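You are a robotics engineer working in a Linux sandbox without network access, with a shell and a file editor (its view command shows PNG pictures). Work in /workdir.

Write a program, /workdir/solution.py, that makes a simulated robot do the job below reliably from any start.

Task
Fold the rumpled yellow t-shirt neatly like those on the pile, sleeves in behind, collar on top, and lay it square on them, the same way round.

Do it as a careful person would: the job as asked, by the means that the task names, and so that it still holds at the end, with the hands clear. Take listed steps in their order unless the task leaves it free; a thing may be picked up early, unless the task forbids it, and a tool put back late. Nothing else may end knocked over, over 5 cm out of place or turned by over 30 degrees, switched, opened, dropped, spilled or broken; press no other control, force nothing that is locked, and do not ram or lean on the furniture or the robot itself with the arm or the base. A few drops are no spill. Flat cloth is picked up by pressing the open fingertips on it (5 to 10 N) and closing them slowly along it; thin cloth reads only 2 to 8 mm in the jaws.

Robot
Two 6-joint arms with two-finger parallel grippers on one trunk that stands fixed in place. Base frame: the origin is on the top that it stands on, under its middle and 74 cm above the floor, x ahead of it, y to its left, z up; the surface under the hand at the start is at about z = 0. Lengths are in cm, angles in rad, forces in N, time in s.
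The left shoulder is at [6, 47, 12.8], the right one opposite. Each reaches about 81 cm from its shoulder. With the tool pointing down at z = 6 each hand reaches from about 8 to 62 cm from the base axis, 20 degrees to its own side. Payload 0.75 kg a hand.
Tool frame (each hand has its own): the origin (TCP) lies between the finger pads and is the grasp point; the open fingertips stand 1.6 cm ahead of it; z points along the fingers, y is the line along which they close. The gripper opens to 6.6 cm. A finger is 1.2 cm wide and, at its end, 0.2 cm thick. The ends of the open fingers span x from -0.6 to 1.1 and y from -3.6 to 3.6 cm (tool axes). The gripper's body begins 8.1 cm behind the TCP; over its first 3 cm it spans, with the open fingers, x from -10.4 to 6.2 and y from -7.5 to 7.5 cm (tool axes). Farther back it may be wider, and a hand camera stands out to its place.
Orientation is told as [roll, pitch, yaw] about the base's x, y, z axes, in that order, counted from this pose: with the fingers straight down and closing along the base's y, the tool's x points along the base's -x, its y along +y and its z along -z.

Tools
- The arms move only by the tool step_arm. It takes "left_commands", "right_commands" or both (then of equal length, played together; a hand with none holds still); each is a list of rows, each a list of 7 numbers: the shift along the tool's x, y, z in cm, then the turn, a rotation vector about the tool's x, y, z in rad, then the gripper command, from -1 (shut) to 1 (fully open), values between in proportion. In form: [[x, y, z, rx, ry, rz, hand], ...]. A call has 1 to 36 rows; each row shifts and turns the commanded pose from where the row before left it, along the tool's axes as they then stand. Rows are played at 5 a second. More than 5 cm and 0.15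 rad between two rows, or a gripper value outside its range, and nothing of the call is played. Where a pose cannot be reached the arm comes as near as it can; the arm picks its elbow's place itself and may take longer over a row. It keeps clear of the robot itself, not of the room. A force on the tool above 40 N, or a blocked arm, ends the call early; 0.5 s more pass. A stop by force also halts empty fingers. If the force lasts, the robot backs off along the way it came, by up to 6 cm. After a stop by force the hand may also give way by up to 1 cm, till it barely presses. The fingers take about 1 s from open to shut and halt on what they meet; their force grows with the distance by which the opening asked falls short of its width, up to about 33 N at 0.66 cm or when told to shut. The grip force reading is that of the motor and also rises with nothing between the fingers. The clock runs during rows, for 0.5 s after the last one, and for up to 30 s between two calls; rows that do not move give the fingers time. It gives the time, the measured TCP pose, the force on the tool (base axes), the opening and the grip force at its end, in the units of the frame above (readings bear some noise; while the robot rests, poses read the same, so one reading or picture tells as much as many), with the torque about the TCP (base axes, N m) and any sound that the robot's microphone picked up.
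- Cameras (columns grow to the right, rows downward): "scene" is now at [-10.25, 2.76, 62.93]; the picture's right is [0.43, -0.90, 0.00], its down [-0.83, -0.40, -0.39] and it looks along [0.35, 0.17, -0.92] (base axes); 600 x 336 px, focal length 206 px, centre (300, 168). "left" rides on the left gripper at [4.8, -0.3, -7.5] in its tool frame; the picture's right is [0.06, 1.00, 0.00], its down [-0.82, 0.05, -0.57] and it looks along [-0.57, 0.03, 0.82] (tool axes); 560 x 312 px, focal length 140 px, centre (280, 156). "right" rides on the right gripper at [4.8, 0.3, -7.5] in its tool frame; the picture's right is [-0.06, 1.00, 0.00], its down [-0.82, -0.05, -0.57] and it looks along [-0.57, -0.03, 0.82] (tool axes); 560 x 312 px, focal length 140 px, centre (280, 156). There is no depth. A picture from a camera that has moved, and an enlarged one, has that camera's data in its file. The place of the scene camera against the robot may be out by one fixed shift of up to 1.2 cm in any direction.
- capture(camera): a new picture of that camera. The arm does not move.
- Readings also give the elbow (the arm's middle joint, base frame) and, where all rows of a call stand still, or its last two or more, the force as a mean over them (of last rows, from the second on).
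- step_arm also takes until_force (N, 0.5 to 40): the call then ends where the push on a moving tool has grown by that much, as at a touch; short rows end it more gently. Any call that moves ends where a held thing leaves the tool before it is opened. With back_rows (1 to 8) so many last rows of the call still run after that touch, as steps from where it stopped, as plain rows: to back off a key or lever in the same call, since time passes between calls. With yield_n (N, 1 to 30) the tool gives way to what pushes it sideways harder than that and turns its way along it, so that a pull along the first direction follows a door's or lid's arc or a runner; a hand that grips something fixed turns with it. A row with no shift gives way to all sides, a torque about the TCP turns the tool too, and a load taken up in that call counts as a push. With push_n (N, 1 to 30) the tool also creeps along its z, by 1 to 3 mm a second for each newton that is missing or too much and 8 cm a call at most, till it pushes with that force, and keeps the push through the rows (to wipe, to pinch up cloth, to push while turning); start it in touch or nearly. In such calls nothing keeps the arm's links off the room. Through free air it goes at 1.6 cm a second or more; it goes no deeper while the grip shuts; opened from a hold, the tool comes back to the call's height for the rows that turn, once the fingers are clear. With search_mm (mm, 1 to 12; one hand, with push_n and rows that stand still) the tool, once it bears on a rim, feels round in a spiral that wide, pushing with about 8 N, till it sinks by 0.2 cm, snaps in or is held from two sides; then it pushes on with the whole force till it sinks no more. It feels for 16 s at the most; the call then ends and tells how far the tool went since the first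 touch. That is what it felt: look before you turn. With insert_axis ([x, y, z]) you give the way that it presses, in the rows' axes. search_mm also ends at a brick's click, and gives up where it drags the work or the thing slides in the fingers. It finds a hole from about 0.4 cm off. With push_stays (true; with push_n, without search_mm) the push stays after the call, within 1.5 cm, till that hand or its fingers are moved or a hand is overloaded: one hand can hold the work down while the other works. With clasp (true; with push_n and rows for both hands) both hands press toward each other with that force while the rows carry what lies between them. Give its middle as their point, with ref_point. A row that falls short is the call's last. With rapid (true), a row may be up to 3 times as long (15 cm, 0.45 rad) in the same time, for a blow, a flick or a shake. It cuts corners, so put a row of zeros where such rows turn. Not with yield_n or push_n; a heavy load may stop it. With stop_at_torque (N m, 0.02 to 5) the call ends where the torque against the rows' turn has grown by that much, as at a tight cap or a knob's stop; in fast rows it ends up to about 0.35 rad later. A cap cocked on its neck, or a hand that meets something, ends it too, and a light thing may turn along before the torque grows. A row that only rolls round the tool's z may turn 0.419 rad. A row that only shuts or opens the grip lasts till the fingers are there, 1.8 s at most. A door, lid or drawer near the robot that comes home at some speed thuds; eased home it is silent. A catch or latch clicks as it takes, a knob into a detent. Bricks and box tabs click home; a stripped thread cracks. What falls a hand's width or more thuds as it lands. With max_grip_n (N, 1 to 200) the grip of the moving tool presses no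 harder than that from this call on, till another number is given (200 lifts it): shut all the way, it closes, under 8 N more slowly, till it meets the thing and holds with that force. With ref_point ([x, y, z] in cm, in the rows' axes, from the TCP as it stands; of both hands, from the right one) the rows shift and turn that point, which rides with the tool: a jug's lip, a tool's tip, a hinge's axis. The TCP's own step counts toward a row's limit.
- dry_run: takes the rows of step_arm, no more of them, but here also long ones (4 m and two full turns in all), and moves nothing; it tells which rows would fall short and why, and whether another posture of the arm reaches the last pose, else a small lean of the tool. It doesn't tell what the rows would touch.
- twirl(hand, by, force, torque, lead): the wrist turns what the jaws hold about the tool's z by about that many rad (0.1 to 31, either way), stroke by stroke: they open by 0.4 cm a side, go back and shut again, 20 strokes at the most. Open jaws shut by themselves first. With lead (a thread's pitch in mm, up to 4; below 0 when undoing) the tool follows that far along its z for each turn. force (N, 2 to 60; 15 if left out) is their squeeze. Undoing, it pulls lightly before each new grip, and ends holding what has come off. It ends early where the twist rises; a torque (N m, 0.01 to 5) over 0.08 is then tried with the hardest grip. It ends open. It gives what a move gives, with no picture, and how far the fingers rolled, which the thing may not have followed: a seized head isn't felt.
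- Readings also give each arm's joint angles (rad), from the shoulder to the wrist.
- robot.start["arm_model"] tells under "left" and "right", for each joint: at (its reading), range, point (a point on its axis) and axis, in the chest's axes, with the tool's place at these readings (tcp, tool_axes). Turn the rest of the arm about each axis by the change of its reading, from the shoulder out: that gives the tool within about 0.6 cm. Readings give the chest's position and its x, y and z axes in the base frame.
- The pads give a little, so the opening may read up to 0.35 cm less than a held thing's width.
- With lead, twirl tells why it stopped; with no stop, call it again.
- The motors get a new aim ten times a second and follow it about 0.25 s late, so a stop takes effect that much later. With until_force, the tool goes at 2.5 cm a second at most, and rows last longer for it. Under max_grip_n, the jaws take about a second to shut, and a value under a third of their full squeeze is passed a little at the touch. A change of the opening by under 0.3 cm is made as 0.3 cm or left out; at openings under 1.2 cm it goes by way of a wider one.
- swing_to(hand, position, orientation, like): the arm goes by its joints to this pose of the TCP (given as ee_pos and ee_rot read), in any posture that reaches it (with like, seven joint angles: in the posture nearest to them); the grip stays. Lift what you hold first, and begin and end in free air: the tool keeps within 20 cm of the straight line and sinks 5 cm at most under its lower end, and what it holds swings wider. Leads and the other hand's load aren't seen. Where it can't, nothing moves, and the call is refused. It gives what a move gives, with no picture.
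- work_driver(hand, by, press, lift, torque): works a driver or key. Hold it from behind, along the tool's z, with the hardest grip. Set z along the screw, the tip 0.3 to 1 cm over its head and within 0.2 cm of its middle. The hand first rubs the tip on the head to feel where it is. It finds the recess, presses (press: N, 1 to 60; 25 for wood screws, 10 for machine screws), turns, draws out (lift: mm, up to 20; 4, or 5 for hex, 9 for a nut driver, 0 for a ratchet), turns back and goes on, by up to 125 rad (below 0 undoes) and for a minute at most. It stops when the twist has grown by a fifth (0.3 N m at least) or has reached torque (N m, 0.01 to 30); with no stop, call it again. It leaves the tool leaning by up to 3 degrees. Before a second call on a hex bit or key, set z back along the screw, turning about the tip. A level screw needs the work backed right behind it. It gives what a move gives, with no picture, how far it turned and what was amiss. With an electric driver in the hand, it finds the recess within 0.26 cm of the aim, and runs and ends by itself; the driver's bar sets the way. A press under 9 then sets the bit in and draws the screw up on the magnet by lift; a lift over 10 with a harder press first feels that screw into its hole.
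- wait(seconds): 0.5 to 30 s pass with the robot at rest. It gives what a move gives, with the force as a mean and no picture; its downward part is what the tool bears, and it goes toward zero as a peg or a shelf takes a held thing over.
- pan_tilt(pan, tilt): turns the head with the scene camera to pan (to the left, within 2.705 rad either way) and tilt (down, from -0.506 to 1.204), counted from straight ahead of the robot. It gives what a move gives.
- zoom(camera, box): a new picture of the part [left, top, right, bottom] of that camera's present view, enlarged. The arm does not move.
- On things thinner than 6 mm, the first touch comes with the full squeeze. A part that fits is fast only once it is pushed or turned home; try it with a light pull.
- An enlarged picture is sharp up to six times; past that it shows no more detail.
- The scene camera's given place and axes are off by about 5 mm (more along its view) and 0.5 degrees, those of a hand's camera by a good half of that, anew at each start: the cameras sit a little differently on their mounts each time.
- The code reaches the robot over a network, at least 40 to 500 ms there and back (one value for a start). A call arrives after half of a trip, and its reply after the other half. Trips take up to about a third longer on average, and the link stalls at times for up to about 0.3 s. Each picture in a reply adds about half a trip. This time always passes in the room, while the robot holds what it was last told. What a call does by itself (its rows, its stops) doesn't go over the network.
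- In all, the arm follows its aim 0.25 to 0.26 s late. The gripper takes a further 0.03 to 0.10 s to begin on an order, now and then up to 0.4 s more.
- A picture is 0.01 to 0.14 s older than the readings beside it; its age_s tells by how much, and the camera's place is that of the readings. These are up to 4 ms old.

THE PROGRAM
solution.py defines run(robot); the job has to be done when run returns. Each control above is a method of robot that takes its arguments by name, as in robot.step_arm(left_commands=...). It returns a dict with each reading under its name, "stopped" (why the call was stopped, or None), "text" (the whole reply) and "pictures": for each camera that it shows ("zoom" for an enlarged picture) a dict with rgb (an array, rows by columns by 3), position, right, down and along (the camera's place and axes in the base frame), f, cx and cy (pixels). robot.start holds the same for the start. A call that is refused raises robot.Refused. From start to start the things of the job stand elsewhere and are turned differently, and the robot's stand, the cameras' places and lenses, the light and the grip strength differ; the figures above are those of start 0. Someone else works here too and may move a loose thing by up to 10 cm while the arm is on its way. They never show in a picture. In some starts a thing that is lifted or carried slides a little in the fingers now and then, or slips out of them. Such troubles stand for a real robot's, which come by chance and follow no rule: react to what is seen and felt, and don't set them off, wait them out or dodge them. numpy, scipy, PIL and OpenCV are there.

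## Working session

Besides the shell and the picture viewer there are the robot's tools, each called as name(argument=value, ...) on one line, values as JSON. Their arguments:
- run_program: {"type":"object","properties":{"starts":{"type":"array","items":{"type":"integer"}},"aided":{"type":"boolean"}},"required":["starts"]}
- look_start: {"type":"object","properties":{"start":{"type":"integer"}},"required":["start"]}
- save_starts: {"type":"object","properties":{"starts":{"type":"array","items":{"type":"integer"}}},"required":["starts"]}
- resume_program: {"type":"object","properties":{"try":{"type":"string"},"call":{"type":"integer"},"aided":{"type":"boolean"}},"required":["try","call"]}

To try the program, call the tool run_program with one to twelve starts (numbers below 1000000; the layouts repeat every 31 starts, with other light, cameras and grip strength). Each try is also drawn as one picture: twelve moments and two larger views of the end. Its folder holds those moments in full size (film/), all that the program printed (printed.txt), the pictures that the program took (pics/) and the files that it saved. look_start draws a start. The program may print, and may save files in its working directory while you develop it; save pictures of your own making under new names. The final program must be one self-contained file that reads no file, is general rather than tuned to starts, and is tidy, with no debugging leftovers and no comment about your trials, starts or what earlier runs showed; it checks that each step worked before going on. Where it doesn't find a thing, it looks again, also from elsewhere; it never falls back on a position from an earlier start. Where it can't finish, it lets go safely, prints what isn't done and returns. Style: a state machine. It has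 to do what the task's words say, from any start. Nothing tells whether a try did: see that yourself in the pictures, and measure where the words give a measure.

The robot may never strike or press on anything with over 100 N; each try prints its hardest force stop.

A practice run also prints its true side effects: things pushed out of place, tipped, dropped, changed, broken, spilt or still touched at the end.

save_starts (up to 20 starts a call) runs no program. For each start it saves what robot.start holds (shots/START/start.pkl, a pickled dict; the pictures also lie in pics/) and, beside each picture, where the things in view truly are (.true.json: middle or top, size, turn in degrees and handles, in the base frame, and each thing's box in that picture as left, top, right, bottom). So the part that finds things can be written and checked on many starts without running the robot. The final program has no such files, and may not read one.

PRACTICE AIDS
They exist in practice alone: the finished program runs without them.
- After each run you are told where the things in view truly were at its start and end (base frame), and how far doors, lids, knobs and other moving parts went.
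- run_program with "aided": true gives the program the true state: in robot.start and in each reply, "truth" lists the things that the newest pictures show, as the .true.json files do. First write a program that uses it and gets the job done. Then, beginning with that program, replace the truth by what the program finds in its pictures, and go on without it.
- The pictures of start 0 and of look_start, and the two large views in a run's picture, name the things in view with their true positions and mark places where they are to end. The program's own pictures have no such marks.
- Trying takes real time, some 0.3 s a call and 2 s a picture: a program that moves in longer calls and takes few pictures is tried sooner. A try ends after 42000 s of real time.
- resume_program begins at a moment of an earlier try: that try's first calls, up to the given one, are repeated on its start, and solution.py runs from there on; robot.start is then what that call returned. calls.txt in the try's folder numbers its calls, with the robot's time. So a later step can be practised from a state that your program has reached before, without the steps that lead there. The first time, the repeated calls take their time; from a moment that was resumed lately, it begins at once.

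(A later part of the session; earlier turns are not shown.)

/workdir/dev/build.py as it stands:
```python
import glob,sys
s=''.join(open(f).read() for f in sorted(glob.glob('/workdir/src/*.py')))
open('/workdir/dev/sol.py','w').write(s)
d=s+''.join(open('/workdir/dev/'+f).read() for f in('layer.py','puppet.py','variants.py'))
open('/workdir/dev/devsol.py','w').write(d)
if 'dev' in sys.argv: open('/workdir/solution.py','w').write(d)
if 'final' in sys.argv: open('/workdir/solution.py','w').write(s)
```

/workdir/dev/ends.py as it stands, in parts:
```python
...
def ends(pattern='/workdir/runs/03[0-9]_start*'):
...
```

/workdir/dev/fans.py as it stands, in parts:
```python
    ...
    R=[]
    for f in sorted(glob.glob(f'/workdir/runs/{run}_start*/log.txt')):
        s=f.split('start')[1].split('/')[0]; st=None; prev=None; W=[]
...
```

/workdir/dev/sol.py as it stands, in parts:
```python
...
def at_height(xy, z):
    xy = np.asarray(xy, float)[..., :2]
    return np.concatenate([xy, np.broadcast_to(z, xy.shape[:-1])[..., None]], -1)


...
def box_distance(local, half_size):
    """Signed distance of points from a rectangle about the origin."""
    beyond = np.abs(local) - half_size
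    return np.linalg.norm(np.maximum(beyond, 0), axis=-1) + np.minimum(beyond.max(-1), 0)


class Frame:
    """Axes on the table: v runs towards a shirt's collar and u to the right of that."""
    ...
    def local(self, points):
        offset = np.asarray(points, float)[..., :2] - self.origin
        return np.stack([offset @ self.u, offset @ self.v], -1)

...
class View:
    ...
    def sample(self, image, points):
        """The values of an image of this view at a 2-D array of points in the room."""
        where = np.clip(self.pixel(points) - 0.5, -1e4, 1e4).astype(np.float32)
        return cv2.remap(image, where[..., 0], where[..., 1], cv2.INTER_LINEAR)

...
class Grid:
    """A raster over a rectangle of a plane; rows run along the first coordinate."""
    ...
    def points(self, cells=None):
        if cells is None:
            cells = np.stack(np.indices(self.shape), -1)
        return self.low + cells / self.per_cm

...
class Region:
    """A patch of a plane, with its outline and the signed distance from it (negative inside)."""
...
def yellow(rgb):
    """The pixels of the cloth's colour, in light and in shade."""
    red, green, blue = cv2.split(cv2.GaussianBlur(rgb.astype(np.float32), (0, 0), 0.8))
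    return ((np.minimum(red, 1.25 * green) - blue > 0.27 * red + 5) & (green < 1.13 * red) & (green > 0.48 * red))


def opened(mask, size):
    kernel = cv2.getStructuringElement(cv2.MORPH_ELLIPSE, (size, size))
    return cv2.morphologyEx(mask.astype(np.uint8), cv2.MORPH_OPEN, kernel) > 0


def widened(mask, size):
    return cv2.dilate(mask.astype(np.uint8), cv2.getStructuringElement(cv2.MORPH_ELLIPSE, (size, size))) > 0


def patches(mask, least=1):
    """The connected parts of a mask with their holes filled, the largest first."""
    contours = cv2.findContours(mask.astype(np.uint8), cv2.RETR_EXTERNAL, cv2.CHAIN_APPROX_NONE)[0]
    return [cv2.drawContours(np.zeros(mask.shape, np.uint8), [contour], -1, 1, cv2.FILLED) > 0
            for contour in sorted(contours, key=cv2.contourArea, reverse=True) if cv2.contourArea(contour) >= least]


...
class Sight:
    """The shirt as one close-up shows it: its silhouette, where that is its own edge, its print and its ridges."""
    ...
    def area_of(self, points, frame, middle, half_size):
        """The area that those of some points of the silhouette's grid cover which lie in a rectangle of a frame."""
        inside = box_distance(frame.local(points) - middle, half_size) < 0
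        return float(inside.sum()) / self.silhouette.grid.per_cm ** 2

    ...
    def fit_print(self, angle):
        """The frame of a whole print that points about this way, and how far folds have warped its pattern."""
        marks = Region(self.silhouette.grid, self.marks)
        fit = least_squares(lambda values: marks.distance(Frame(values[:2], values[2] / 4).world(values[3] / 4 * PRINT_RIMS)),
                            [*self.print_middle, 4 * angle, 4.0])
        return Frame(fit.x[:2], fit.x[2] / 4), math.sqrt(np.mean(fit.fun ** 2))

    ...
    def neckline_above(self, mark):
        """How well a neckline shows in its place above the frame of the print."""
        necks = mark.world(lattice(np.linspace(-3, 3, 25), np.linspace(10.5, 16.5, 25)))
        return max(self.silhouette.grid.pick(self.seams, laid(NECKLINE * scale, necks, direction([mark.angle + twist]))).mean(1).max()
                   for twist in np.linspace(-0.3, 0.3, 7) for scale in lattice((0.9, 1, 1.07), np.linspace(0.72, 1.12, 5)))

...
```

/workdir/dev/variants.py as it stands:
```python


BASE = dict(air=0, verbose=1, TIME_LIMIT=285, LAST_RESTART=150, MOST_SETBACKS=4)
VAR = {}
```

```bash
cd /workdir; for f in runs/034_start*/log.txt; do grep -B2 "END pile" $f | grep -E "truth|END" | cut -c1-330 | sed "s|^|$(echo $f | sed 's|runs/||;s|/log.txt||') |" ; done | sed 's/       truth  //'; cat dev/ends.py; cat dev/past.py | head -60
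```

```text
034_start314 neck (-0.8 10.2 6.4) own (-3.5 5.0 6.5) (0.9 2.0 6.4) (-7.3 6.3 8.3) (5.6 0.6 8.1) top 11.1 open 0.24 corners (-5.8 11.9 6.8) (-8.3 -11.0 7.1) (7.2 -10.8 10.3) (8.1 9.1 7.1)
034_start314    END pile [23.12, -18.43, -0.35] State.DONE [0.52, 0.45, 0.07, 0.49, -0.17, 0.97]
034_start319 neck (-0.5 10.2 6.4) own (-3.6 5.6 7.0) (1.3 6.5 6.6) (-5.5 5.6 7.3) (5.3 5.1 8.5) top 10.6 open 0.27 corners (9.1 9.8 7.0) (-9.3 9.2 6.0) (-8.2 -11.2 8.5) (8.0 -10.9 7.8)
034_start319    END pile [26.25, -23.3, 0.31] State.DONE [0.6, 0.19, 0.19, 0.13, -0.1, 0.69]
034_start322 neck (1.8 10.4 6.4) own (-5.2 5.8 6.7) (3.9 7.9 7.0) (-4.5 5.3 8.9) (1.0 5.5 7.7) top 10.8 open 0.28 corners (-9.7 8.3 7.6) (-8.7 -10.6 7.8) (8.4 -10.8 8.6) (9.8 9.5 6.3)
034_start322    END pile [29.73, -25.63, -0.2] State.GIVE_UP [0.59, 0.79, 0.28, 0.0, 0.15, 1.85]
034_start327 neck (-2.0 9.9 6.4) own (5.2 -2.4 6.7) (1.0 6.3 7.3) (-5.9 7.7 6.3) (-5.0 2.3 6.7) top 11.5 open 0.23 corners (-6.4 9.4 7.3) (-9.4 -6.6 9.6) (6.5 -10.3 7.7) (7.4 8.4 8.0)
034_start327    END pile [28.46, -29.29, -0.5] State.DONE [0.81, 0.34, 0.62, 0.51, 0.64, 0.91]
034_start330 neck (-2.5 8.7 6.6) own (-0.3 3.7 7.1) (3.6 5.4 7.1) (-7.2 1.0 8.2) (4.4 6.0 7.4) top 10.7 open 0.23 corners (-10.8 6.2 6.4) (-8.3 -11.0 7.9) (7.7 -11.1 8.2) (5.1 9.6 7.7)
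034_start330    END pile [25.97, -24.54, -0.43] State.GIVE_UP [0.86, 1.08, 0.37, 0.0, 0.51, 0.83]
034_start332 neck (-0.6 9.8 7.0) own (-3.7 7.2 6.6) (5.8 7.3 8.0) (-4.2 0.4 7.1) (6.1 5.5 8.3) top 10.2 open 0.27 corners (-8.3 10.3 7.4) (-9.1 -10.9 8.0) (8.1 -11.2 8.0) (8.7 6.4 7.4)
034_start332    END pile [18.03, -23.7, -0.31] State.GIVE_UP [0.62, 1.32, 1.0, 0.7, 0.49, 0.14]
034_start337 neck (-0.7 10.2 6.4) own (-3.5 6.9 7.2) (6.6 6.3 6.4) (-1.6 4.0 7.6) (0.3 4.8 8.1) top 10.5 open 0.3 corners (-10.5 9.2 6.6) (-9.7 -9.9 7.6) (9.0 -10.2 8.9) (10.1 7.9 7.1)
034_start337    END pile [17.31, -22.36, -0.12] State.DONE [0.54, 0.6, 0.66, 0.02, 0.33, 0.0]
import sys; sys.path.insert(0,'/workdir/dev')
from past import *
def ends(pattern='/workdir/runs/03[0-9]_start*'):
  for run in sorted(glob.glob(pattern)):
    if not glob.glob(run+'/states.txt'): continue
    st={int(l.split(' ',1)[0]):eval(l.split(' ',1)[1]) for l in open(run+'/states.txt')}
    fs=[f for f in sorted(glob.glob(run+'/pics/*.png'),key=lambda f:int(f.split('/')[-1].split('_')[0])) if not f.split('/')[-1].startswith('000')]
    calls=[l.split() for l in open(run+'/calls.txt') if re.match(r'\d+ ',l)]
    shots=[int(c[0]) for c in calls if c[-1] in('capture','zoom')]; F=dict(zip(shots,fs))
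    for n,d in st.items():
        if d.get('state')!='CHECK_PILE' or n not in F: continue
        e=Eyes(None); e.correction=np.array(d['correction']); e.pile=Pile(Frame(d['pile'][:2],d['pile'][2]))
        sc=max(k for k in F if k<n and F[k].endswith('scene.png')); e.robot=Replay(F[sc],F[n]); e.capture()
        yield run.split('/')[-1].replace('start',''),e,e.look_at_pile(8.8); break
if __name__=='__main__':
  tiles=[]
  for name,e,s in ends():
    if s is None or s.print_middle is None: print(name,'no print'); continue
    P=e.pile.frame; mark,warp=s.fit_print(P.angle); grid=s.silhouette.grid
    best=(-1,)
    for da in np.linspace(-.3,.3,7):
        spots=lattice(np.arange(-3,3.1,.25),np.arange(10.5,16.6,.25)); necks=Frame(mark.origin,P.angle).world(spots); ups=np.tile(direction(P.angle+da),(len(necks),1))
        for sc in lattice((.9,1,1.07),np.linspace(.72,1.12,5)):
            lk=grid.pick(s.seams,laid(NECKLINE*sc,necks,ups)).mean(1)
            k=lk.argmax()
            if lk[k]>best[0]: best=(lk[k],necks[k],P.angle+da,sc)
    print(name,'like %.4f'%best[0],'neck',P.local(best[1]).round(1),'from print',Frame(mark.origin,P.angle).local(best[1]).round(1),'da %.1f'%(best[2]-P.angle),best[3].round(2),'print',P.local(mark.origin).round(1),'warp %.2f'%warp)
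    t=(np.arange(300)+.5)/9-16.7; im=s.view.sample(s.view.rgb,at_height(P.world(np.stack(np.meshgrid(t,-t),-1)),8.8))[...,::-1].copy()
    for p in P.local(Frame(best[1],best[2]).world(NECKLINE*best[3]))[::3]: cv2.circle(im,(int((p[0]+16.7)*9),int((16.7-p[1])*9)),1,(255,0,0),-1)
    cv2.putText(im,name+' %.3f'%best[0],(2,14),0,.5,(255,255,255),1); tiles.append(im)
  while len(tiles)%6: tiles.append(tiles[0]*0)
  cv2.imwrite('/workdir/view/a.png',np.vstack([np.hstack(tiles[k:k+6]) for k in range(0,len(tiles),6)]))
import sys,glob,json,re,cv2,numpy as np; sys.path.insert(0,'/workdir/dev')
from sol import *
def pic(f):
    d=json.load(open(f[:-4]+'.json')); d['rgb']=cv2.imread(f)[...,::-1].copy(); return d
class Replay:
    def __init__(S,scene,zoom): S.s,S.z=scene,zoom
    def capture(S,camera): return dict(pictures=dict(scene=pic(S.s)))
    def zoom(S,camera,box): return dict(pictures=dict(zoom=pic(S.z)))
def looks(run):
    """yields (call, state dict or None, eyes, sight) for each scene+zoom pair"""
    st={int(l.split(' ',1)[0]):eval(l.split(' ',1)[1]) for l in open(run+'/states.txt')}
    fs=sorted(glob.glob(run+'/pics/*.png')); e=Eyes(None); e.correction=np.array(next(iter(st.values()))['correction']); keys=sorted(st); out=[]
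    pairs=[(a,b) for a,b in zip(fs,fs[1:]) if a.endswith('scene.png') and b.endswith('zoom.png') and int(a.split('/')[-1][:3])>=11]
    for a,b in pairs:
        e.robot=Replay(a,b); e.capture()
        if e.pile is None: e.find_pile(); e.table=Table(e.overview)
        yield int(a.split('/')[-1][:3]),e,e.find_shirt()
```

```bash
cd /workdir; python - <<'E'
import glob,cv2,numpy as np,re
fs=sorted(glob.glob('runs/03[2-4]_start*/d*_end.png'))
T=[]
for f in fs:
    im=cv2.resize(cv2.imread(f),(300,300),interpolation=cv2.INTER_AREA)
    cv2.putText(im,re.sub(r'runs/|start|_end.png','',f),(2,14),0,.5,(255,255,255),1)
    T.append(im)
print(len(T))
while len(T)%6: T.append(np.zeros_like(T[0]))
cv2.imwrite('view/a.png',np.vstack([np.hstack(T[i:i+6]) for i in range(0,len(T),6)]))
E
```

```text
24
```

View /workdir/view/a.png

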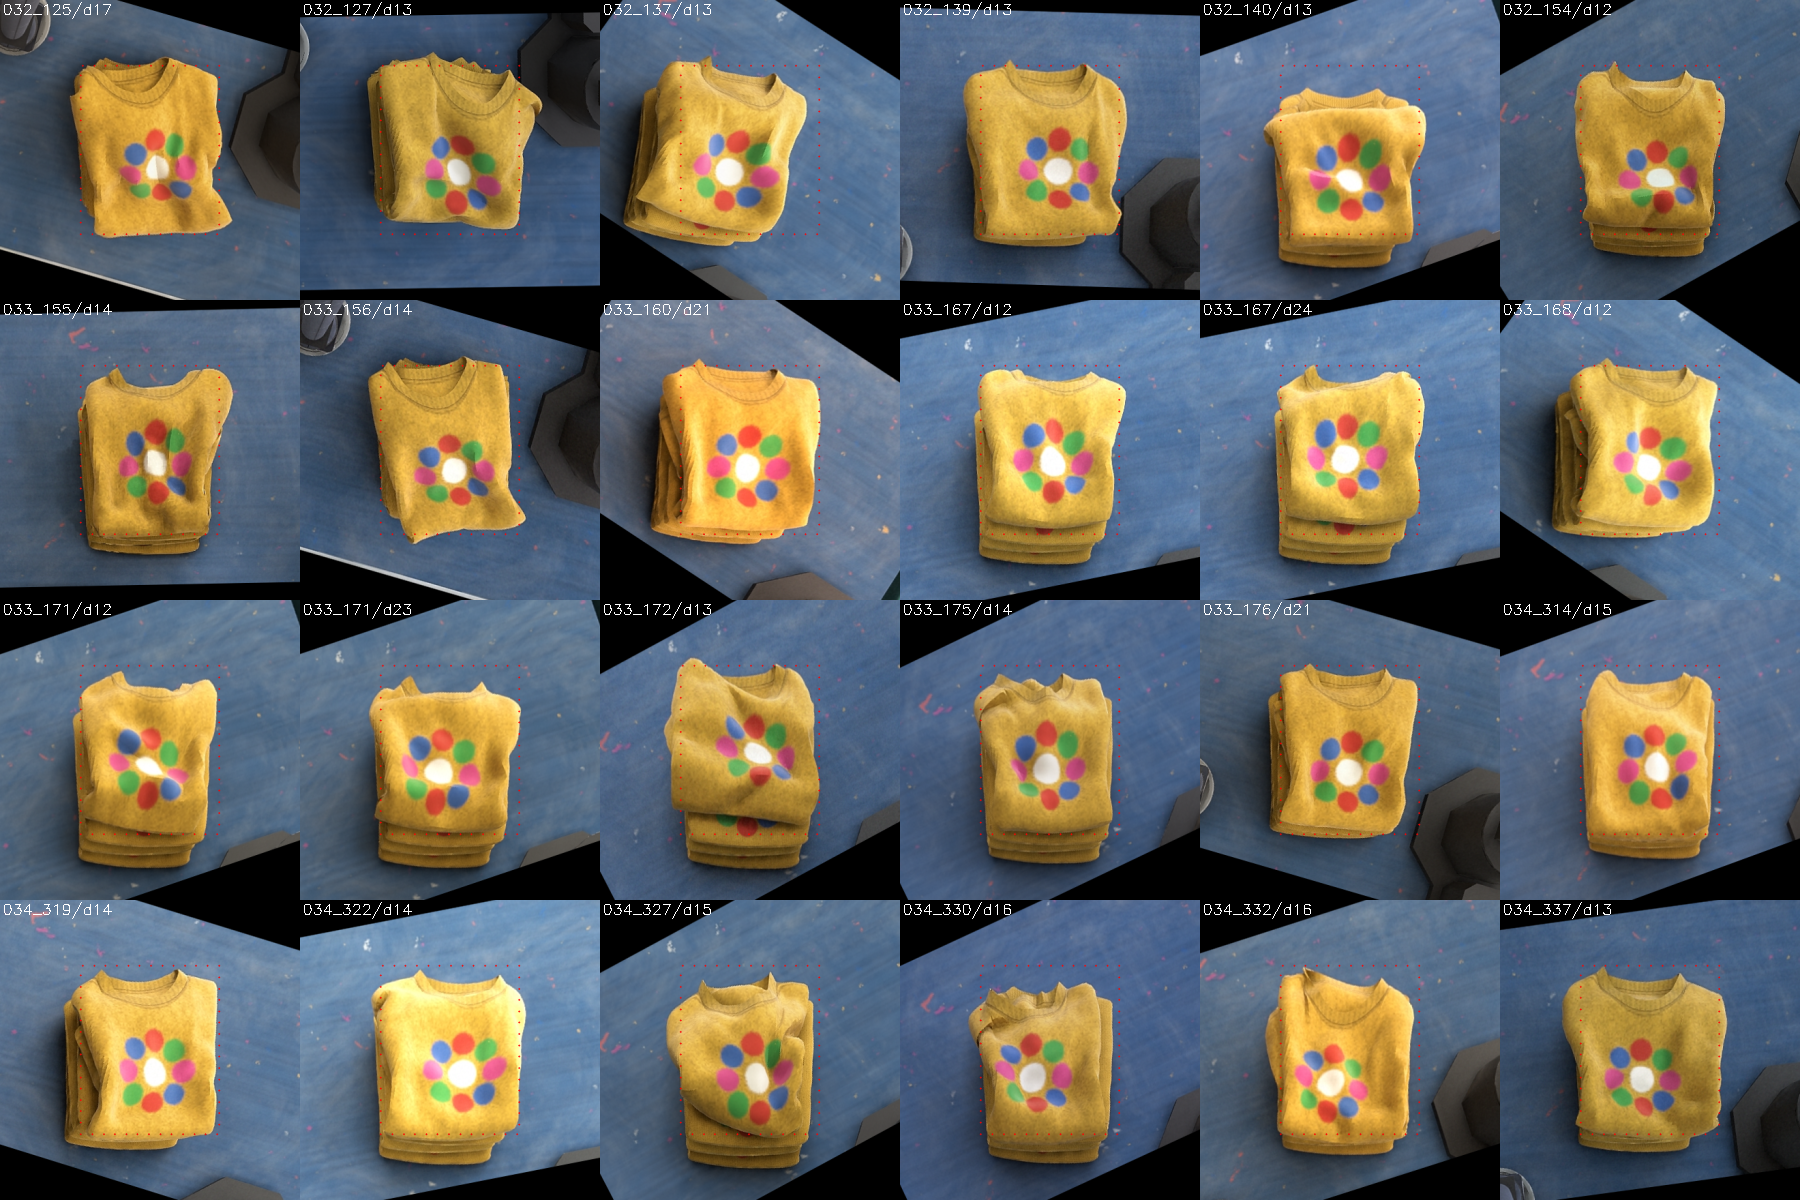

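```bash
cd /workdir; python dev/build.py; cat > dev/ends2.py <<'E'
import sys; sys.path.insert(0,'/workdir/dev')
from ends import *
good='031_93 031_112 031_95 032_139 032_154 033_155 033_160 033_167 033_168 033_176 034_319 034_322 034_337 033_156'.split()
for name,e,s in ends():
    if s is None or s.print_middle is None: print(name,'no print'); continue
    P=e.pile.frame; mark,warp=s.fit_print(P.angle); grid=s.silhouette.grid
    col=s.view.sample(s.view.rgb,at_height(grid.points(),8.8)).astype(float); bare=~widened(~yellow(col.astype(np.uint8)),9)&(s.silhouette.field<-1)
    out=[]; F=Frame(mark.origin,P.angle)
    for L in (np.log(col[...,:2].sum(-1)+10),np.log(col[...,1]+5),np.log(col[...,1:].sum(-1)+10),np.log(col[...,2]+25)):
        lines=cv2.GaussianBlur(L,(0,0),2.2)-cv2.GaussianBlur(L,(0,0),.75)
        s.seams=cv2.dilate(np.clip(lines,0,.04)*bare,np.ones((2,2))); out.append(s.neckline_above(F)*1000)
    chest=box_distance(F.local(grid.points())-(0,8),(4,1.5))<0
    wr=[s.area_of(s.ridges,P,(0,-1),(6.5,7)),s.area_of(s.ridges,P,(0,-1),(7.5,8)),s.area_of(s.ridges[np.abs(s.slopes@P.v)>.15],P,(0,-1),(7.5,7.5))]
    loc=P.local(s.silhouette.outline); cam=P.local(e.overview.position)
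    top=loc[(np.abs(loc[:,0]-P.local(mark.origin)[0])<1.5)&(loc[:,1]>0),1].mean()
    print('%-8s %s neck %s warp %.2f ridges %s print %s top %.1f sat %s cam %s'%(name,'G' if name in good else '-',np.round(out),warp,np.round(wr),P.local(mark.origin).round(1),top,np.median(col[chest],0).round(),cam.round()))
E
python dev/ends2.py
```

```text
034_314  - neck [30. 33. 32. 30.] warp 0.19 ridges [0. 6. 0.] print [ 0.9 -2.6] top 8.5 sat [244. 199. 107.] cam [ -6. -37.]
034_319  G neck [33. 34. 33. 30.] warp 0.21 ridges [10. 22.  3.] print [ 0.4 -3.1] top 9.0 sat [247. 199.  90.] cam [-33. -27.]
034_322  G neck [21. 24. 24. 27.] warp 0.21 ridges [0. 5. 0.] print [ 1.6 -3.3] top 8.4 sat [254. 218.  97.] cam [-18. -44.]
034_327  - neck [30. 31. 30. 31.] warp 0.29 ridges [16. 27. 20.] print [ 0.7 -3.9] top 8.6 sat [224. 180.  83.] cam [ -7. -47.]
034_328 no print
034_330  - neck [31. 31. 31. 30.] warp 0.31 ridges [13. 20.  8.] print [-2.2 -3.4] top 7.1 sat [194. 157.  88.] cam [ -7. -44.]
034_332  - neck [39. 39. 39. 39.] warp 0.22 ridges [10. 14.  4.] print [-2.6 -4.7] top 9.2 sat [227. 169.  64.] cam [-14. -34.]
034_337  G neck [40. 40. 40. 38.] warp 0.20 ridges [ 8. 11.  1.] print [-1.2 -4. ] top 8.7 sat [177. 142.  56.] cam [-19. -30.]
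```

```bash
cd /workdir; cat > dev/ends3.py <<'E'
import sys,glob,re; sys.path.insert(0,'/workdir/dev')
from sol import *
good='031_93 031_112 031_95 032_139 032_154 033_155 033_160 033_167/d12 033_168 033_176 034_319 034_322 034_337 033_156'.split()
class V:
    def __init__(S,f):
        im=cv2.imread(f); m=((im[...,2]==255)&(im[...,0]==0)&(im[...,1]==0)).astype(np.uint8); S.rgb=cv2.inpaint(im,m,2,cv2.INPAINT_TELEA)[...,::-1].copy()
    def sample(S,im,p): return cv2.remap(im,((p[...,0]+20)*11-.5).astype(np.float32),((20-p[...,1])*11-.5).astype(np.float32),cv2.INTER_LINEAR)
def sights(pat='runs/03[1-9]_start*/d*_end.png'):
  for f in sorted(glob.glob(pat)):
    name=re.sub(r'runs/|start|_end.png','',f); v=V(f); grid=Grid((-19.9,-19.9),(19.9,19.9),6)
    m=patches(opened(v.sample(255*yellow(v.rgb).astype(np.uint8),grid.points())>127,3),1000)
    s=Sight(v,Region(grid,m[0]),None,8.4)
    if s.print_middle is not None: yield name,s
if __name__=='__main__':
  P=Frame((0,0),math.pi/2)
  for name,s in sights():
    mark,warp=s.fit_print(P.angle); F=Frame(mark.origin,P.angle)
    wr=[s.area_of(s.ridges,P,(0,-1),(6.5,7)),s.area_of(s.ridges,F,(0,2),(6,7)),s.area_of(s.ridges[np.abs(s.slopes@P.v)>.15],P,(0,-1),(7.5,7.5)),s.area_of(s.ridges[np.abs(s.slopes@P.v)>.15],F,(0,2),(7,6.5))]
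    loc=P.local(s.silhouette.outline); top=loc[(np.abs(loc[:,0]-mark.origin[0])<1.5)&(loc[:,1]>0),1].mean()
    print('%-12s %s neck %.0f warp %.2f ridges %s print %s top %.1f'%(name,'G' if any(name.startswith(g) for g in good) else '-',1000*s.neckline_above(F),warp,np.round(wr),mark.origin.round(1),top))
E
python dev/ends3.py
```

```text
031_106/d15  - neck 30 warp 0.27 ridges [7. 2. 4. 1.] print [ 0.2 -0.5] top 10.9
031_109/d12  - neck 22 warp 0.21 ridges [7. 5. 4. 6.] print [-2.1 -5.4] top 4.6
031_109/d14  - neck 22 warp 0.21 ridges [8. 5. 4. 6.] print [-2.1 -5.4] top 4.6
031_109/d16  - neck 22 warp 0.21 ridges [8. 5. 4. 6.] print [-2.1 -5.4] top 4.6
031_109/d18  - neck 21 warp 0.21 ridges [8. 6. 4. 6.] print [-2.1 -5.4] top 4.6
031_112/d14  G neck 38 warp 0.15 ridges [0. 0. 0. 0.] print [-0.9 -3.3] top 9.6
031_123/d12  - neck 31 warp 0.18 ridges [9. 8. 4. 4.] print [ 2.5 -2.2] top 8.6
031_93/d15   G neck 32 warp 0.14 ridges [2. 0. 0. 0.] print [-0.  -2.4] top 9.4
031_93/d16   G neck 38 warp 0.14 ridges [0. 0. 0. 0.] print [-0.3 -2.8] top 8.9
031_93/d17   G neck 38 warp 0.13 ridges [0. 0. 0. 0.] print [-0.3 -2.9] top 8.9
031_95/d14   G neck 37 warp 0.16 ridges [6. 0. 0. 0.] print [ 2. -3.] top 9.8
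031_97/d12   - neck 38 warp 0.14 ridges [5. 1. 0. 0.] print [-0.2 -2.1] top 9.8
031_97/d13   - neck 37 warp 0.30 ridges [12.  2. 15.  3.] print [-2.9 -2.6] top 9.4
031_97/d14   - neck 38 warp 0.23 ridges [4. 0. 7. 1.] print [-2.7 -2.7] top 9.5
032_125/d17  - neck 40 warp 0.26 ridges [10.  5.  1.  0.] print [ 1.1 -2.5] top 12.0
032_127/d13  - neck 40 warp 0.29 ridges [13.  6.  1.  0.] print [ 1.4 -3.4] top 11.9
032_137/d13  - neck 28 warp 0.21 ridges [4. 4. 2. 2.] print [-2.4 -2.8] top 10.1
032_139/d13  G neck 38 warp 0.16 ridges [3. 5. 1. 0.] print [ 1.1 -2.7] top 10.4
032_140/d13  - neck 27 warp 0.20 ridges [9. 7. 6. 5.] print [-0.  -3.9] top 6.9
032_154/d12  G neck 38 warp 0.21 ridges [6. 7. 6. 3.] print [ 1.3 -3.7] top 9.1
033_155/d14  G neck 32 warp 0.20 ridges [17. 11.  5.  0.] print [ 0.8 -1.8] top 8.3
033_156/d14  G neck 40 warp 0.24 ridges [5. 2. 1. 1.] print [ 0.6 -2.9] top 11.8
033_160/d21  G neck 35 warp 0.17 ridges [0. 0. 0. 0.] print [-0.3 -2.3] top 10.4
033_167/d12  G neck 20 warp 0.21 ridges [4. 0. 1. 0.] print [ 0.4 -1.5] top 9.0
033_167/d24  - neck 16 warp 0.22 ridges [8. 2. 8. 1.] print [-0.4 -0.9] top 8.8
033_168/d12  G neck 36 warp 0.28 ridges [3. 1. 0. 0.] print [ 0.2 -2.2] top 10.5
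033_171/d12  - neck 20 warp 0.33 ridges [7. 3. 3. 2.] print [-0.2 -2.3] top 8.3
033_171/d23  - neck 18 warp 0.19 ridges [8. 3. 3. 2.] print [-1.4 -2.8] top 7.6
033_172/d13  - neck 24 warp 0.32 ridges [14. 16. 14.  6.] print [ 0.9 -0.1] top 9.9
033_175/d14  - neck 25 warp 0.27 ridges [6. 6. 4. 3.] print [-0.3 -2.3] top 8.7
033_176/d21  G neck 38 warp 0.11 ridges [1. 0. 0. 0.] print [-0.1 -2.9] top 9.8
034_314/d15  - neck 28 warp 0.19 ridges [0. 0. 0. 0.] print [ 1.  -2.3] top 8.8
034_319/d14  G neck 34 warp 0.22 ridges [12.  1.  4.  0.] print [ 0.6 -2.9] top 9.3
034_322/d14  G neck 19 warp 0.22 ridges [0. 0. 0. 0.] print [ 1.7 -3. ] top 8.8
034_327/d15  - neck 31 warp 0.29 ridges [16. 11. 20. 10.] print [ 0.7 -3.6] top 9.0
034_330/d16  - neck 31 warp 0.30 ridges [13. 17.  8.  9.] print [-2.1 -3.2] top 7.5
034_332/d16  - neck 40 warp 0.23 ridges [11. 11.  4.  2.] print [-2.6 -4.5] top 9.6
034_337/d13  G neck 40 warp 0.20 ridges [8. 7. 1. 1.] print [-1.1 -3.8] top 9.0
```

```bash
cd /workdir; sed -n 1,60p dev/fake.py; cat dev/allfake.sh; ls runs | sed 's/_start.*//' | uniq -c; ls runs/03*_start*/pics -d 2>/dev/null | tr '\n' ' '; cat dev/t_floor.py | head -40
```

```text
# kinematic stand-in robot for smoke tests: replays given pictures
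import sys,pickle,numpy as np,cv2,json,glob; sys.path.insert(0,'/workdir/dev')
from sol import *
def scene(s):
    f=glob.glob(f'/workdir/runs/006_start{s}/D.pkl')
    if f: return pickle.load(open(f[0],'rb'))['scene']
    f=sorted(glob.glob(sorted(glob.glob(f'/workdir/runs/01[2-9]_start{s}'))[-1]+'/pics/*_scene.png')); f=[x for x in f if int(x.split('/')[-1][:3])>=9][0]
    d=json.load(open(f[:-4]+'.json')); d['rgb']=cv2.imread(f)[...,::-1].copy(); return d
class Fake:
    class Refused(Exception): pass
    def __init__(S,s):
        S.start=pickle.load(open((glob.glob(f'/workdir/shots/{s}/start.pkl')+['/workdir/shots/25/start.pkl'])[0],'rb')); S.P=scene(s); S.R={k:v for k,v in S.start.items() if k not in('pictures','text')}; S.t=0
    def out(S,**k): return {**S.R,'time':S.t,'stopped':None,'text':'time',**k}
    def pan_tilt(S,pan,tilt): return S.out()
    def wait(S,seconds): return S.out()
    def swing_to(S,hand,position,orientation,like=None): S.R[hand+'_ee_pos']=position; S.R[hand+'_ee_rot']=orientation; return S.out()
    def capture(S,camera): return S.out(pictures={camera:dict(S.P)})
    def zoom(S,camera,box):
        p=dict(S.P); k=min(600/(box[2]-box[0]),336/(box[3]-box[1])); c=np.array([box[0]+box[2],box[1]+box[3]])/2; t=np.array([300,168])-k*c
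        p['rgb']=cv2.warpAffine(p['rgb'],np.array([[k,0,t[0]],[0,k,t[1]]]),(600,336)); p['f']*=k; p['cx']=p['cx']*k+t[0]; p['cy']=p['cy']*k+t[1]
        return S.out(pictures={'zoom':p})
    def step_arm(S,**k):
        for s in SIDES:
            rows=k.get(s+'_commands')
            if not rows: continue
            assert len(rows)<=36
            p=np.array(S.R[s+'_ee_pos'],float); R=Rotation.from_euler('xyz',S.R[s+'_ee_rot']).as_matrix()@TOOL_DOWN
            for r in rows:
                assert np.linalg.norm(r[:3])<=5 and np.linalg.norm(r[3:6])<=.15 and -1<=r[6]<=1,r
                p=p+R@r[:3]; R=R@turn(r[3:6]); sp=arm_posture(s,p+R@FINGERTIP,R)[0]; assert sp<59.8,(s,p,sp)
            S.R[s+'_ee_pos']=p.tolist(); S.R[s+'_ee_rot']=Rotation.from_matrix(R@TOOL_DOWN).as_euler('xyz').tolist(); S.R[s+'_grip_width']=max(.3,(rows[-1][6]+1)*3.3); n=len(rows)
        S.t+=n*.2+.7; return S.out()
if __name__=='__main__':
    import devsol as D,os,time
    for s in sys.argv[1].split(','):
        os.makedirs(f'/workdir/runs/fake_start{s}',exist_ok=True); os.chdir(f'/workdir/runs/fake_start{s}'); os.system('rm -f d*.png')
        V={**D.BASE,'verbose':0,**eval(sys.argv[2] if len(sys.argv)>2 else '{}')}; p=D.Puppet(Fake(int(s)),False,V); j=D.Dev(p,V,p); print('=====',s); j.run()
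#!/bin/bash
# usage: allfake.sh starts
cd /workdir; echo $1 | tr ',' '\n' | xargs -P2 -I{} sh -c 'python dev/fake.py {} "dict(TIME_LIMIT=600,LAST_RESTART=500,verbose=2,MOST_SETBACKS=1)" > /tmp/fake_{}.txt 2>&1'
python - $1 <<'PY'
import sys,re
for s in sys.argv[1].split(','):
    o=s.rjust(2)+' '; st=''
    for l in open(f'/tmp/fake_{s}.txt'):
        m=re.match(r'\[\d+\] \S+ ([A-Z_]+)$',l.strip())
        if m: st=m[1]; o+='' if st in('CALIBRATE','CHECK_PILE') else '|'+{'FOLD_SIDES':'fan','SHAKE_OUT':'sh','LAY_BY_SHOULDERS':'ls','LAY_BY_HEM':'lh','FOLD_FIRST_SIDE':'f1','FOLD_SECOND_SIDE':'f2','FOLD_IN_HALF':'half','SHIFT_PACKET':'shift','LAY_ON_PILE':'pile'}.get(st,st)+' '
        m=re.match(r'\s+plan \[(.*?)\] (\S+) (?:droop \S+ )?(\[.*?\]) \{',l)
        if m: o+='%.0f+%.0f '%(min(map(float,m[1].split(','))),float(m[2]))+(re.sub(r'\.0|[ \[\]\']','',m[3])+' ' if st in('FOLD_SIDES','FOLD_FIRST_SIDE','LAY_BY_SHOULDERS') else '')
        if 'no plan' in l: o+='NOPLAN'+l.split('plan')[1].strip()[:60]+' '
        if 'Error' in l: o+=l.strip()[:80]
    print(o[:420])
PY
      1 003
      1 004
      4 005
     12 006
     12 007
      1 008
      1 009
     12 010
     12 011
      9 012
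     12 013
      1 014
     12 015
     12 016
     12 017
      1 018
      1 019
      1 020
      1 021
      1 022
      1 023
      1 024
      1 025
     12 026
     12 027
      1 028
      1 029
     12 030
     12 031
     12 032
     12 033
     12 034
     28 fake
runs/034_start313/pics runs/034_start314/pics runs/034_start316/pics runs/034_start319/pics runs/034_start322/pics runs/034_start326/pics runs/034_start327/pics runs/034_start328/pics runs/034_start330/pics runs/034_start332/pics runs/034_start333/pics runs/034_start337/pics import sys,time; sys.path.insert(0,'/workdir/dev')
from fake import *
def top(view,ppc=3.4):
    xs=np.arange(70,-25,-1/ppc); ys=np.arange(62,-62,-1/ppc); P=np.stack(np.meshgrid(xs,ys,indexing='ij'),-1)
    return view.sample(view.rgb,at_height(P,0.))[...,::-1].copy(),P,(lambda p:np.round(np.stack([(62-np.asarray(p)[...,1])*ppc,(70-np.asarray(p)[...,0])*ppc],-1)).astype(np.int32))
def setup(s):
    e=Eyes(Fake(s)); e.capture(); e.find_pile(); e.table=Table(e.overview); return e,Survey(e)
if __name__=='__main__':
    ims=[]
    for s in map(int,sys.argv[1].split(',')):
        t0=time.time(); e,sv=setup(s); im,P,px=top(e.overview); c=sampled(sv.floor.firm,P); im=(im*.8).astype(np.uint8); im[c>6]=(im[c>6]*.6+(0,0,50)).astype(np.uint8)
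        cv2.polylines(im,[px(e.pile.corners()[:4,:2])],True,(0,0,255),1); cv2.line(im,tuple(px(e.pile.frame.origin)),tuple(px(e.pile.frame.world((0,11)))),(0,0,255),2)
        first='left' if e.pile.frame.origin[1]<0 else 'right'
        w=min((1,-1),key=lambda w:sv.diagonal(first,w)[0]); c3,D=sv.diagonal(first,w); L=DIAGONAL.local(resampled(OUTLINE,.5)); L=np.stack([w*L[:,0],np.minimum(L[:,1],0)],-1); cv2.polylines(im,[px(D.world(L))],True,(255,0,255),1)
        h=min(SIDES,key=lambda h:pair_cost({k:D.world(DIAGONAL.local(v)*(w,1)) for k,v in across(SHOULDER_SPOT,h).items()})+sv.sheet(SHOULDER_SPOT,h)[0])
        c2,G=sv.sheet(SHOULDER_SPOT,h); cv2.polylines(im,[px(G.world(OUTLINE))],True,(255,255,0),1)
        k=min(sv.strips,key=lambda k:sv.strips[k][0]+pair_cost({a:G.world(b) for a,b in fold_spots(*k).items()})); cst,F=sv.strips[k]; O=resampled(OUTLINE,.5); O[:,0]=k[0]*np.minimum(k[0]*O[:,0],9.45); cv2.polylines(im,[px(F.world(O))],True,(0,255,0),1)
        c4,T=sv.trail(first); cv2.line(im,tuple(px(T.origin)),tuple(px(T.world((0,-48)))),(255,255,255),1)
        for q in SHOULDER.values(): cv2.circle(im,tuple(px(q)),4,(255,255,255),-1)
        cv2.putText(im,f'{s} strip {k[0]}{k[1][0]} {cst:.0f} sheet +{c2-cst:.0f} diag{w} +{c3-c2:.0f} trail +{c4-c3:.0f} {time.time()-t0:.1f}s',(5,15),0,.45,(255,255,255),1); ims.append(im)
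    while len(ims)%3: ims.append(ims[0]*0)
    cv2.imwrite('/workdir/view/a.png',np.vstack([np.hstack(ims[i:i+3]) for i in range(0,len(ims),3)]))
```

```bash
cd /workdir; cat src/d_pattern.py; grep -vE "press|carry|TEXT|truth|costs" runs/034_start313/log.txt | cut -c1-260 | head -60
```

```text
# ---------------------------------------------------------------- the shirt's pattern

# The flat shirt (cm): u from its middle line, v from the middle of its neck.
LENGTH, HALF_WIDTH, PRINT_DEPTH = 43.2, 15.3, 14.4
CREASE, HEM_CREASE = 9.1, 7.5
TOP_PINCH, HEM_PINCH = -3.3, 2.0 - LENGTH
HALF_OUTLINE = np.array([(0, -0.2), (5.6, 0.8), (7, -0.2), (13.2, -2.9), (24.5, -10.2), (18.8, -18.7),
                         (HALF_WIDTH, -17.2), (HALF_WIDTH, -LENGTH)])
OUTLINE = np.vstack([HALF_OUTLINE, HALF_OUTLINE[:0:-1] * (-1, 1)])
HALF_TOP = np.array([(0, -0.3), (1, -0.23), (2, -0.11), (3, 0.1), (4, 0.39), (4.5, 0.64), (5, 0.98), (5.5, 0.93),
                     (6, 0.54), (6.5, 0.06), (7, -0.19), (8, -0.66), (9, -1.12), (10, -1.53), (14, -3.5)])
NECKLINE = np.array([(u, -5.7 + 0.105 * u ** 2 + 0.0008 * u ** 4) for u in np.linspace(-5.2, 5.2, 27)])
PRINT_RIMS = np.vstack([radius * direction(np.radians(np.arange(0, 360, 30))) + middle for radius, middle in
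                        [(1.73, (0, 0))] + [(1.39, 4.02 * direction(petal * math.pi / 4)) for petal in range(8)]])


def tips_of(silhouette, depth=3.0):
    """The corners of a silhouette, as (index on its outline, inward direction, sharpness)."""
    outline = silhouette.outline
    step = round(depth / 0.25)
    before, after = np.roll(outline, step, 0) - outline, np.roll(outline, -step, 0) - outline
    inwards = unit(unit(before) + unit(after))
    sharpness = np.where(silhouette.distance(outline + 0.5 * (before + after)) < 0,
                         math.pi - np.arccos(np.clip((unit(before) * unit(after)).sum(1), -1, 1)), 0)
    return [(k, inwards[k], float(sharpness[k])) for k in range(len(outline))
            if sharpness[k] > 0.5 and sharpness[k] >= np.roll(sharpness, step - k)[:2 * step + 1].max()]


def likely_hems(silhouette):
    """Straight edges between two corners that may be the hem: (doubt, frame, width), the best first."""
    outline, found = silhouette.outline, []
    corners = [index for index, _, sharpness in tips_of(silhouette) if sharpness > 0.6]
    for first, second in itertools.permutations(corners, 2):
        ring = np.roll(outline, -first, 0)
        last = (second - first) % len(outline)
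        width = np.linalg.norm(ring[last] - ring[0])
        if not 23 < width < 36 or 0.25 * last > 1.3 * width:
            continue
        frame = Frame((ring[0] + ring[last]) / 2, heading(ring[last] - ring[0]) + QUARTER)
        if frame.local(silhouette.centre)[1] < 0:
            frame = Frame(frame.origin, frame.angle + math.pi)
        ring = frame.local(ring)
        doubt = ((width - 30.8) / 2.5) ** 2 + (np.abs(ring[:last, 1]).mean() / 0.9) ** 2
        doubt += excess((34 - ring[:, 1].max()) / 4) + excess((ring[:, 1].max() - 47) / 2)
        for corner, way in ((0, -1), (last, 1)):
            flank = (ring[(corner + way * np.arange(12, 76)) % len(ring)] - ring[corner]) * (-np.sign(ring[corner, 0]), 1)
            slant = np.median(np.arctan2(flank[:, 0], flank[:, 1]))
            doubt += (slant / (0.21 if slant < 0 else 0.49)) ** 2 + np.abs(flank @ direction(-slant)).mean() ** 2
        found.append((float(doubt), frame, float(width)))
    return sorted(found, key=lambda entry: entry[0])


def top_edge(reach):
    """The points of the collar's and shoulders' edge that lie within reach of the middle line."""
    half = HALF_TOP[HALF_TOP[:, 0] <= reach]
    return np.vstack([half[:0:-1] * (-1, 1), half])


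def laid(pattern, origins, ups):
    """The points of a pattern as they lie in each of many frames."""
    pattern = np.atleast_2d(pattern)
    return origins[:, None] + pattern[:, :1] * (ups[:, ::-1] * (1, -1))[:, None] + pattern[:, 1:] * ups[:, None]


def likely_collars(silhouette, reach=10.0):
    """The stretches of the outline that look most like the collar: (error, frame at the neck), the best first."""
    top, ups = top_edge(reach), silhouette.normals(21)
    necks = (np.roll(silhouette.outline, 21, 0) + np.roll(silhouette.outline, -21, 0)) / 2 - 0.95 * ups
    errors = (silhouette.distance(laid(top, necks, ups)) ** 2).mean(1)
    shoulders = np.maximum(top[:, :1] * (1, -1) - 6, 0) / 4

    def residuals(values):
        bent = top * (1 + values[3] / 10, 1) + np.outer(shoulders @ values[4:], (0, 1))
        return np.concatenate([silhouette.distance(Frame(values[:2], values[2] / 8).world(bent)), 0.75 * values[3:]])

    dips = [k for k in np.argsort(errors) if errors[k] <= np.roll(errors, 10 - k)[:21].min()]
    fits = [least_squares(residuals, [*necks[k], 8 * heading(ups[k]), 0, 0, 0], max_nfev=15) for k in dips[:5]]
    return [(math.sqrt(2 * fit.cost / len(top)), Frame(fit.x[:2], fit.x[2] / 8))
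            for fit in sorted(fits, key=lambda fit: fit.cost)]


def farthest(points, axis, way, marks):
    """The indices of the points of an outline that lie farthest one way along an axis, at marks of the other axis."""
    aside = np.abs(points[:, 1 - axis] - np.reshape(marks, (-1, 1)))
    return (way * points[:, axis] - 200 * np.maximum(aside - 0.4, 0)).argmax(1)


class Edge:
    """The straight line nearest to one side of an outline between two marks, as far as that side is in plain view."""

    def __init__(self, points, plain, axis, way, low, high, usual):
        marks = np.linspace(low, high, 29)
        found = farthest(points, axis, way, marks)
        marks, values = marks[plain[found]], points[found[plain[found]], axis]
        self.seen = len(marks) > 3
        if not self.seen:
            marks, values = np.zeros(1), np.array([usual])
        first, second = np.nonzero(marks[:, None] - marks > 4)
        self.slope = float(np.median((values[second] - values[first]) / (marks[second] - marks[first]))) if len(first) > 5 else 0.0
        self.offset = float(np.median(values - self.slope * marks))
        self.roughness = float(np.sqrt(np.mean((values - self.at(marks)) ** 2)))
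        self.bulge = float(np.max(way * (values - self.at(marks))))

    def at(self, mark):
        return self.offset + self.slope * mark


class Trunk:
    """The hem and the sides of a shirt that lies face up.

    Its frame has its origin at the neck and runs along the shirt's middle line, as one open side
    (1 on the right, -1 on the left) tells it or else along the creases of the folded sides.
    """

    def __init__(self, outline, plain, neck, open_side=0):
        self.open_side = open_side
        frame, span = neck, sorted((-4 * open_side, 13.5 * open_side)) if open_side else (-3, 3)
        for _ in range(4):
            self.frame, self.outline = frame, frame.local(outline)
            self.hem = Edge(self.outline, plain, 1, -1, *span, -LENGTH)
            self.length = -self.hem.offset
            self.sides = {way: Edge(self.outline, plain, 0, way, 3 - self.length, 19 - self.length if open_side else -4,
                                    way * (HALF_WIDTH if open_side else CREASE)) for way in (-1, 1)}
            if open_side:
                slope = (self.sides[open_side].at(8 - self.length) - open_side * HALF_WIDTH) / (8 - self.length)
            else:
                span = [side.at(2 - self.length) - 2 * way for way, side in self.sides.items()]
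                slope = np.mean([side.slope for side in self.sides.values()])
            frame = frame.moved(twist=-math.atan(slope))
        self.top = float(self.outline[:, 1].max())

    def crease_ends(self, way, top, hem):
        """Where to pinch a crease that lies so far out at the shoulder and at the hem."""
        shoulder = self.outline[farthest(self.outline, 1, 1, way * top)[0], 1] - 2.0
        return (np.array([way * top, np.clip(shoulder, TOP_PINCH - 1.5, TOP_PINCH + 0.8)]),
                np.array([way * hem, self.hem.at(way * hem) + 3.0]))

    def edge_at(self, way, v):
        """The outermost point of one side within a finger's width of this level."""
        return np.array([way * (way * self.outline[farthest(self.outline, 0, way, v + np.linspace(-1, 1, 5)), 0]).max(), v])

    def reach(self, way, v):
        """How far out one side lies at this level."""
        return way * self.sides[way].at(v)

    def width(self, v):
        return self.reach(1, v) + self.reach(-1, v)
None
   0 s  calibrate
[0] 0s/0 CALIBRATE
   cal [0.1447, -0.2646, 0.1359, -0.0035, 0.0025, 0.002]
   pile [13.1 23.3] 179 strips {'1l': (109.9, [17.0, -7.0], 90), '1r': (5.8, [18.0, -15.0], -120), '-1l': (110.9, [15.0, -17.0], 172), '-1r': (8.9, [19.0, -15.0], -105)}
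[12] 12s/33 look area 362 print 0 collar 0.30 none hems [41.2]
  12 s  shake_out
[12] 12s/33 SHAKE_OUT
   plan [53.4, 33.0] 0.7 ['right', ([25.0, -27.0], -60)] {'r': [(7, 0), (37, 72), (37, 12)]} 0.1s
   far end [44.1] [23] 34s/630
   plan [32.5, 59.9] 0.4 [([19.0, -8.0], -15), Diagonal(held=(-24.5, -10.2), way=1)] {'r': [(37, 12), (31, 0), (31, 0)], 'l': [(-84, 10), (-90, 12), (-90, 12)]} 0.4s
[37] 61s/1520 look area 1010 print 0 collar 0.43 none hems [2.6, 5.6]
  61 s  lay_by_hem
[37] 61s/1520 LAY_BY_HEM
   plan [24.1, 150.1] 2.4 [([30.0, -11.0], -128)] {'l': [(-97, 10), (-38, 84), (-38, 12)], 'r': [(83, 10), (82, 36), (82, 36)]} 0.5s
     side 1: no len 40.3 side(r 0.06 s -0.07) hem(r 0.06 s 0.09) print -0.2 wr 15 shoulder -1.0
     side -1: no len 40.3 side(r 0.00 s 0.00 unseen) hem(r 0.12 s 0.00) print -1.9 wr 13 shoulder -0.9
[52] 90s/2007 look area 921 print 64 collar 0.25 up hems [14.3, 16.1]
  90 s  lay_by_shoulders
[52] 90s/2007 LAY_BY_SHOULDERS
   plan [25.5, 110.6] 1.6 [([28.0, -15.0], -128)] {'l': [(-62, 30), (-71, 48), (-71, 36)], 'r': [(7, 5), (-2, 84), (-2, 12)]} 0.5s
[69] 123s/2474 look area 1058 print 60 collar 0.32 up hems [21.2, 26.1]
 123 s  lay_by_shoulders
[69] 123s/2474 LAY_BY_SHOULDERS
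   plan [29.4, 194.7] 1.8 [([28.0, -15.0], -128)] {'l': [(-83, 35), (-82, 48), (-82, 36)], 'r': [(-4, 5), (-4, 84), (-4, 12)]} 0.4s
[86] 158s/2842 look area 1075 print 61 collar 0.34 none hems [20.6, 25.7]
 158 s  shake_out
[86] 158s/2842 SHAKE_OUT
   plan [53.4, 33.0] 0.4 ['right', ([25.0, -27.0], -60)] {'r': [(70, 20), (70, 72), (50, 12)]} 0.1s
   far end [48.2] [99] 181s/3095
   plan [32.5, 59.9] 0.3 [([19.0, -8.0], -15), Diagonal(held=(-24.5, -10.2), way=1)] {'r': [(50, 12), (36, 0), (36, 0)], 'l': [(-67, 0), (-91, 0), (-91, 0)]} 0.3s
[113] 208s/3579 look area 1068 print 0 collar 0.03 down hems [17.8, 23.6]
 208 s  lay_by_shoulders
[113] 208s/3579 LAY_BY_SHOULDERS
   plan [30.4, 66.1] 3.6 [([28.0, -15.0], -128)] {'l': [(-114, 5), (-113, 48), (-113, 36)], 'r': [(27, 15), (-21, 84), (-21, 0)]} 0.5s
[128] 239s/3952 look area 1071 print 56 collar 0.38 up hems [19.0, 23.8]
 239 s  lay_by_shoulders
[128] 239s/3953 LAY_BY_SHOULDERS
   plan [32.7, 119.7] 1.9 [([28.0, -15.0], -128)] {'l': [(-82, 25), (-81, 48), (-81, 36)], 'r': [(-4, 5), (8, 84), (8, 12)]} 0.4s
[151] 283s/4533 look area 1025 print 67 collar 0.34 up hems [12.1, 14.9]
 283 s  lay_by_shoulders
[151] 283s/4533 LAY_BY_SHOULDERS
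   plan [34.1, 154.6] 3.1 [([28.0, -15.0], -128)] {'l': [(-79, 50), (-104, 60), (-104, 36)], 'r': [(20, 5), (-5, 84), (-5, 12)]} 0.4s
[168] 318s/4840 look area 977 print 62 collar 0.42 none hems [9.3, 15.1]
[168] 318s/4840 GIVE_UP
Not done: the shirt does not lie neatly folded on the pile.
FINISHED [175] 328s/4853 setbacks 0
```

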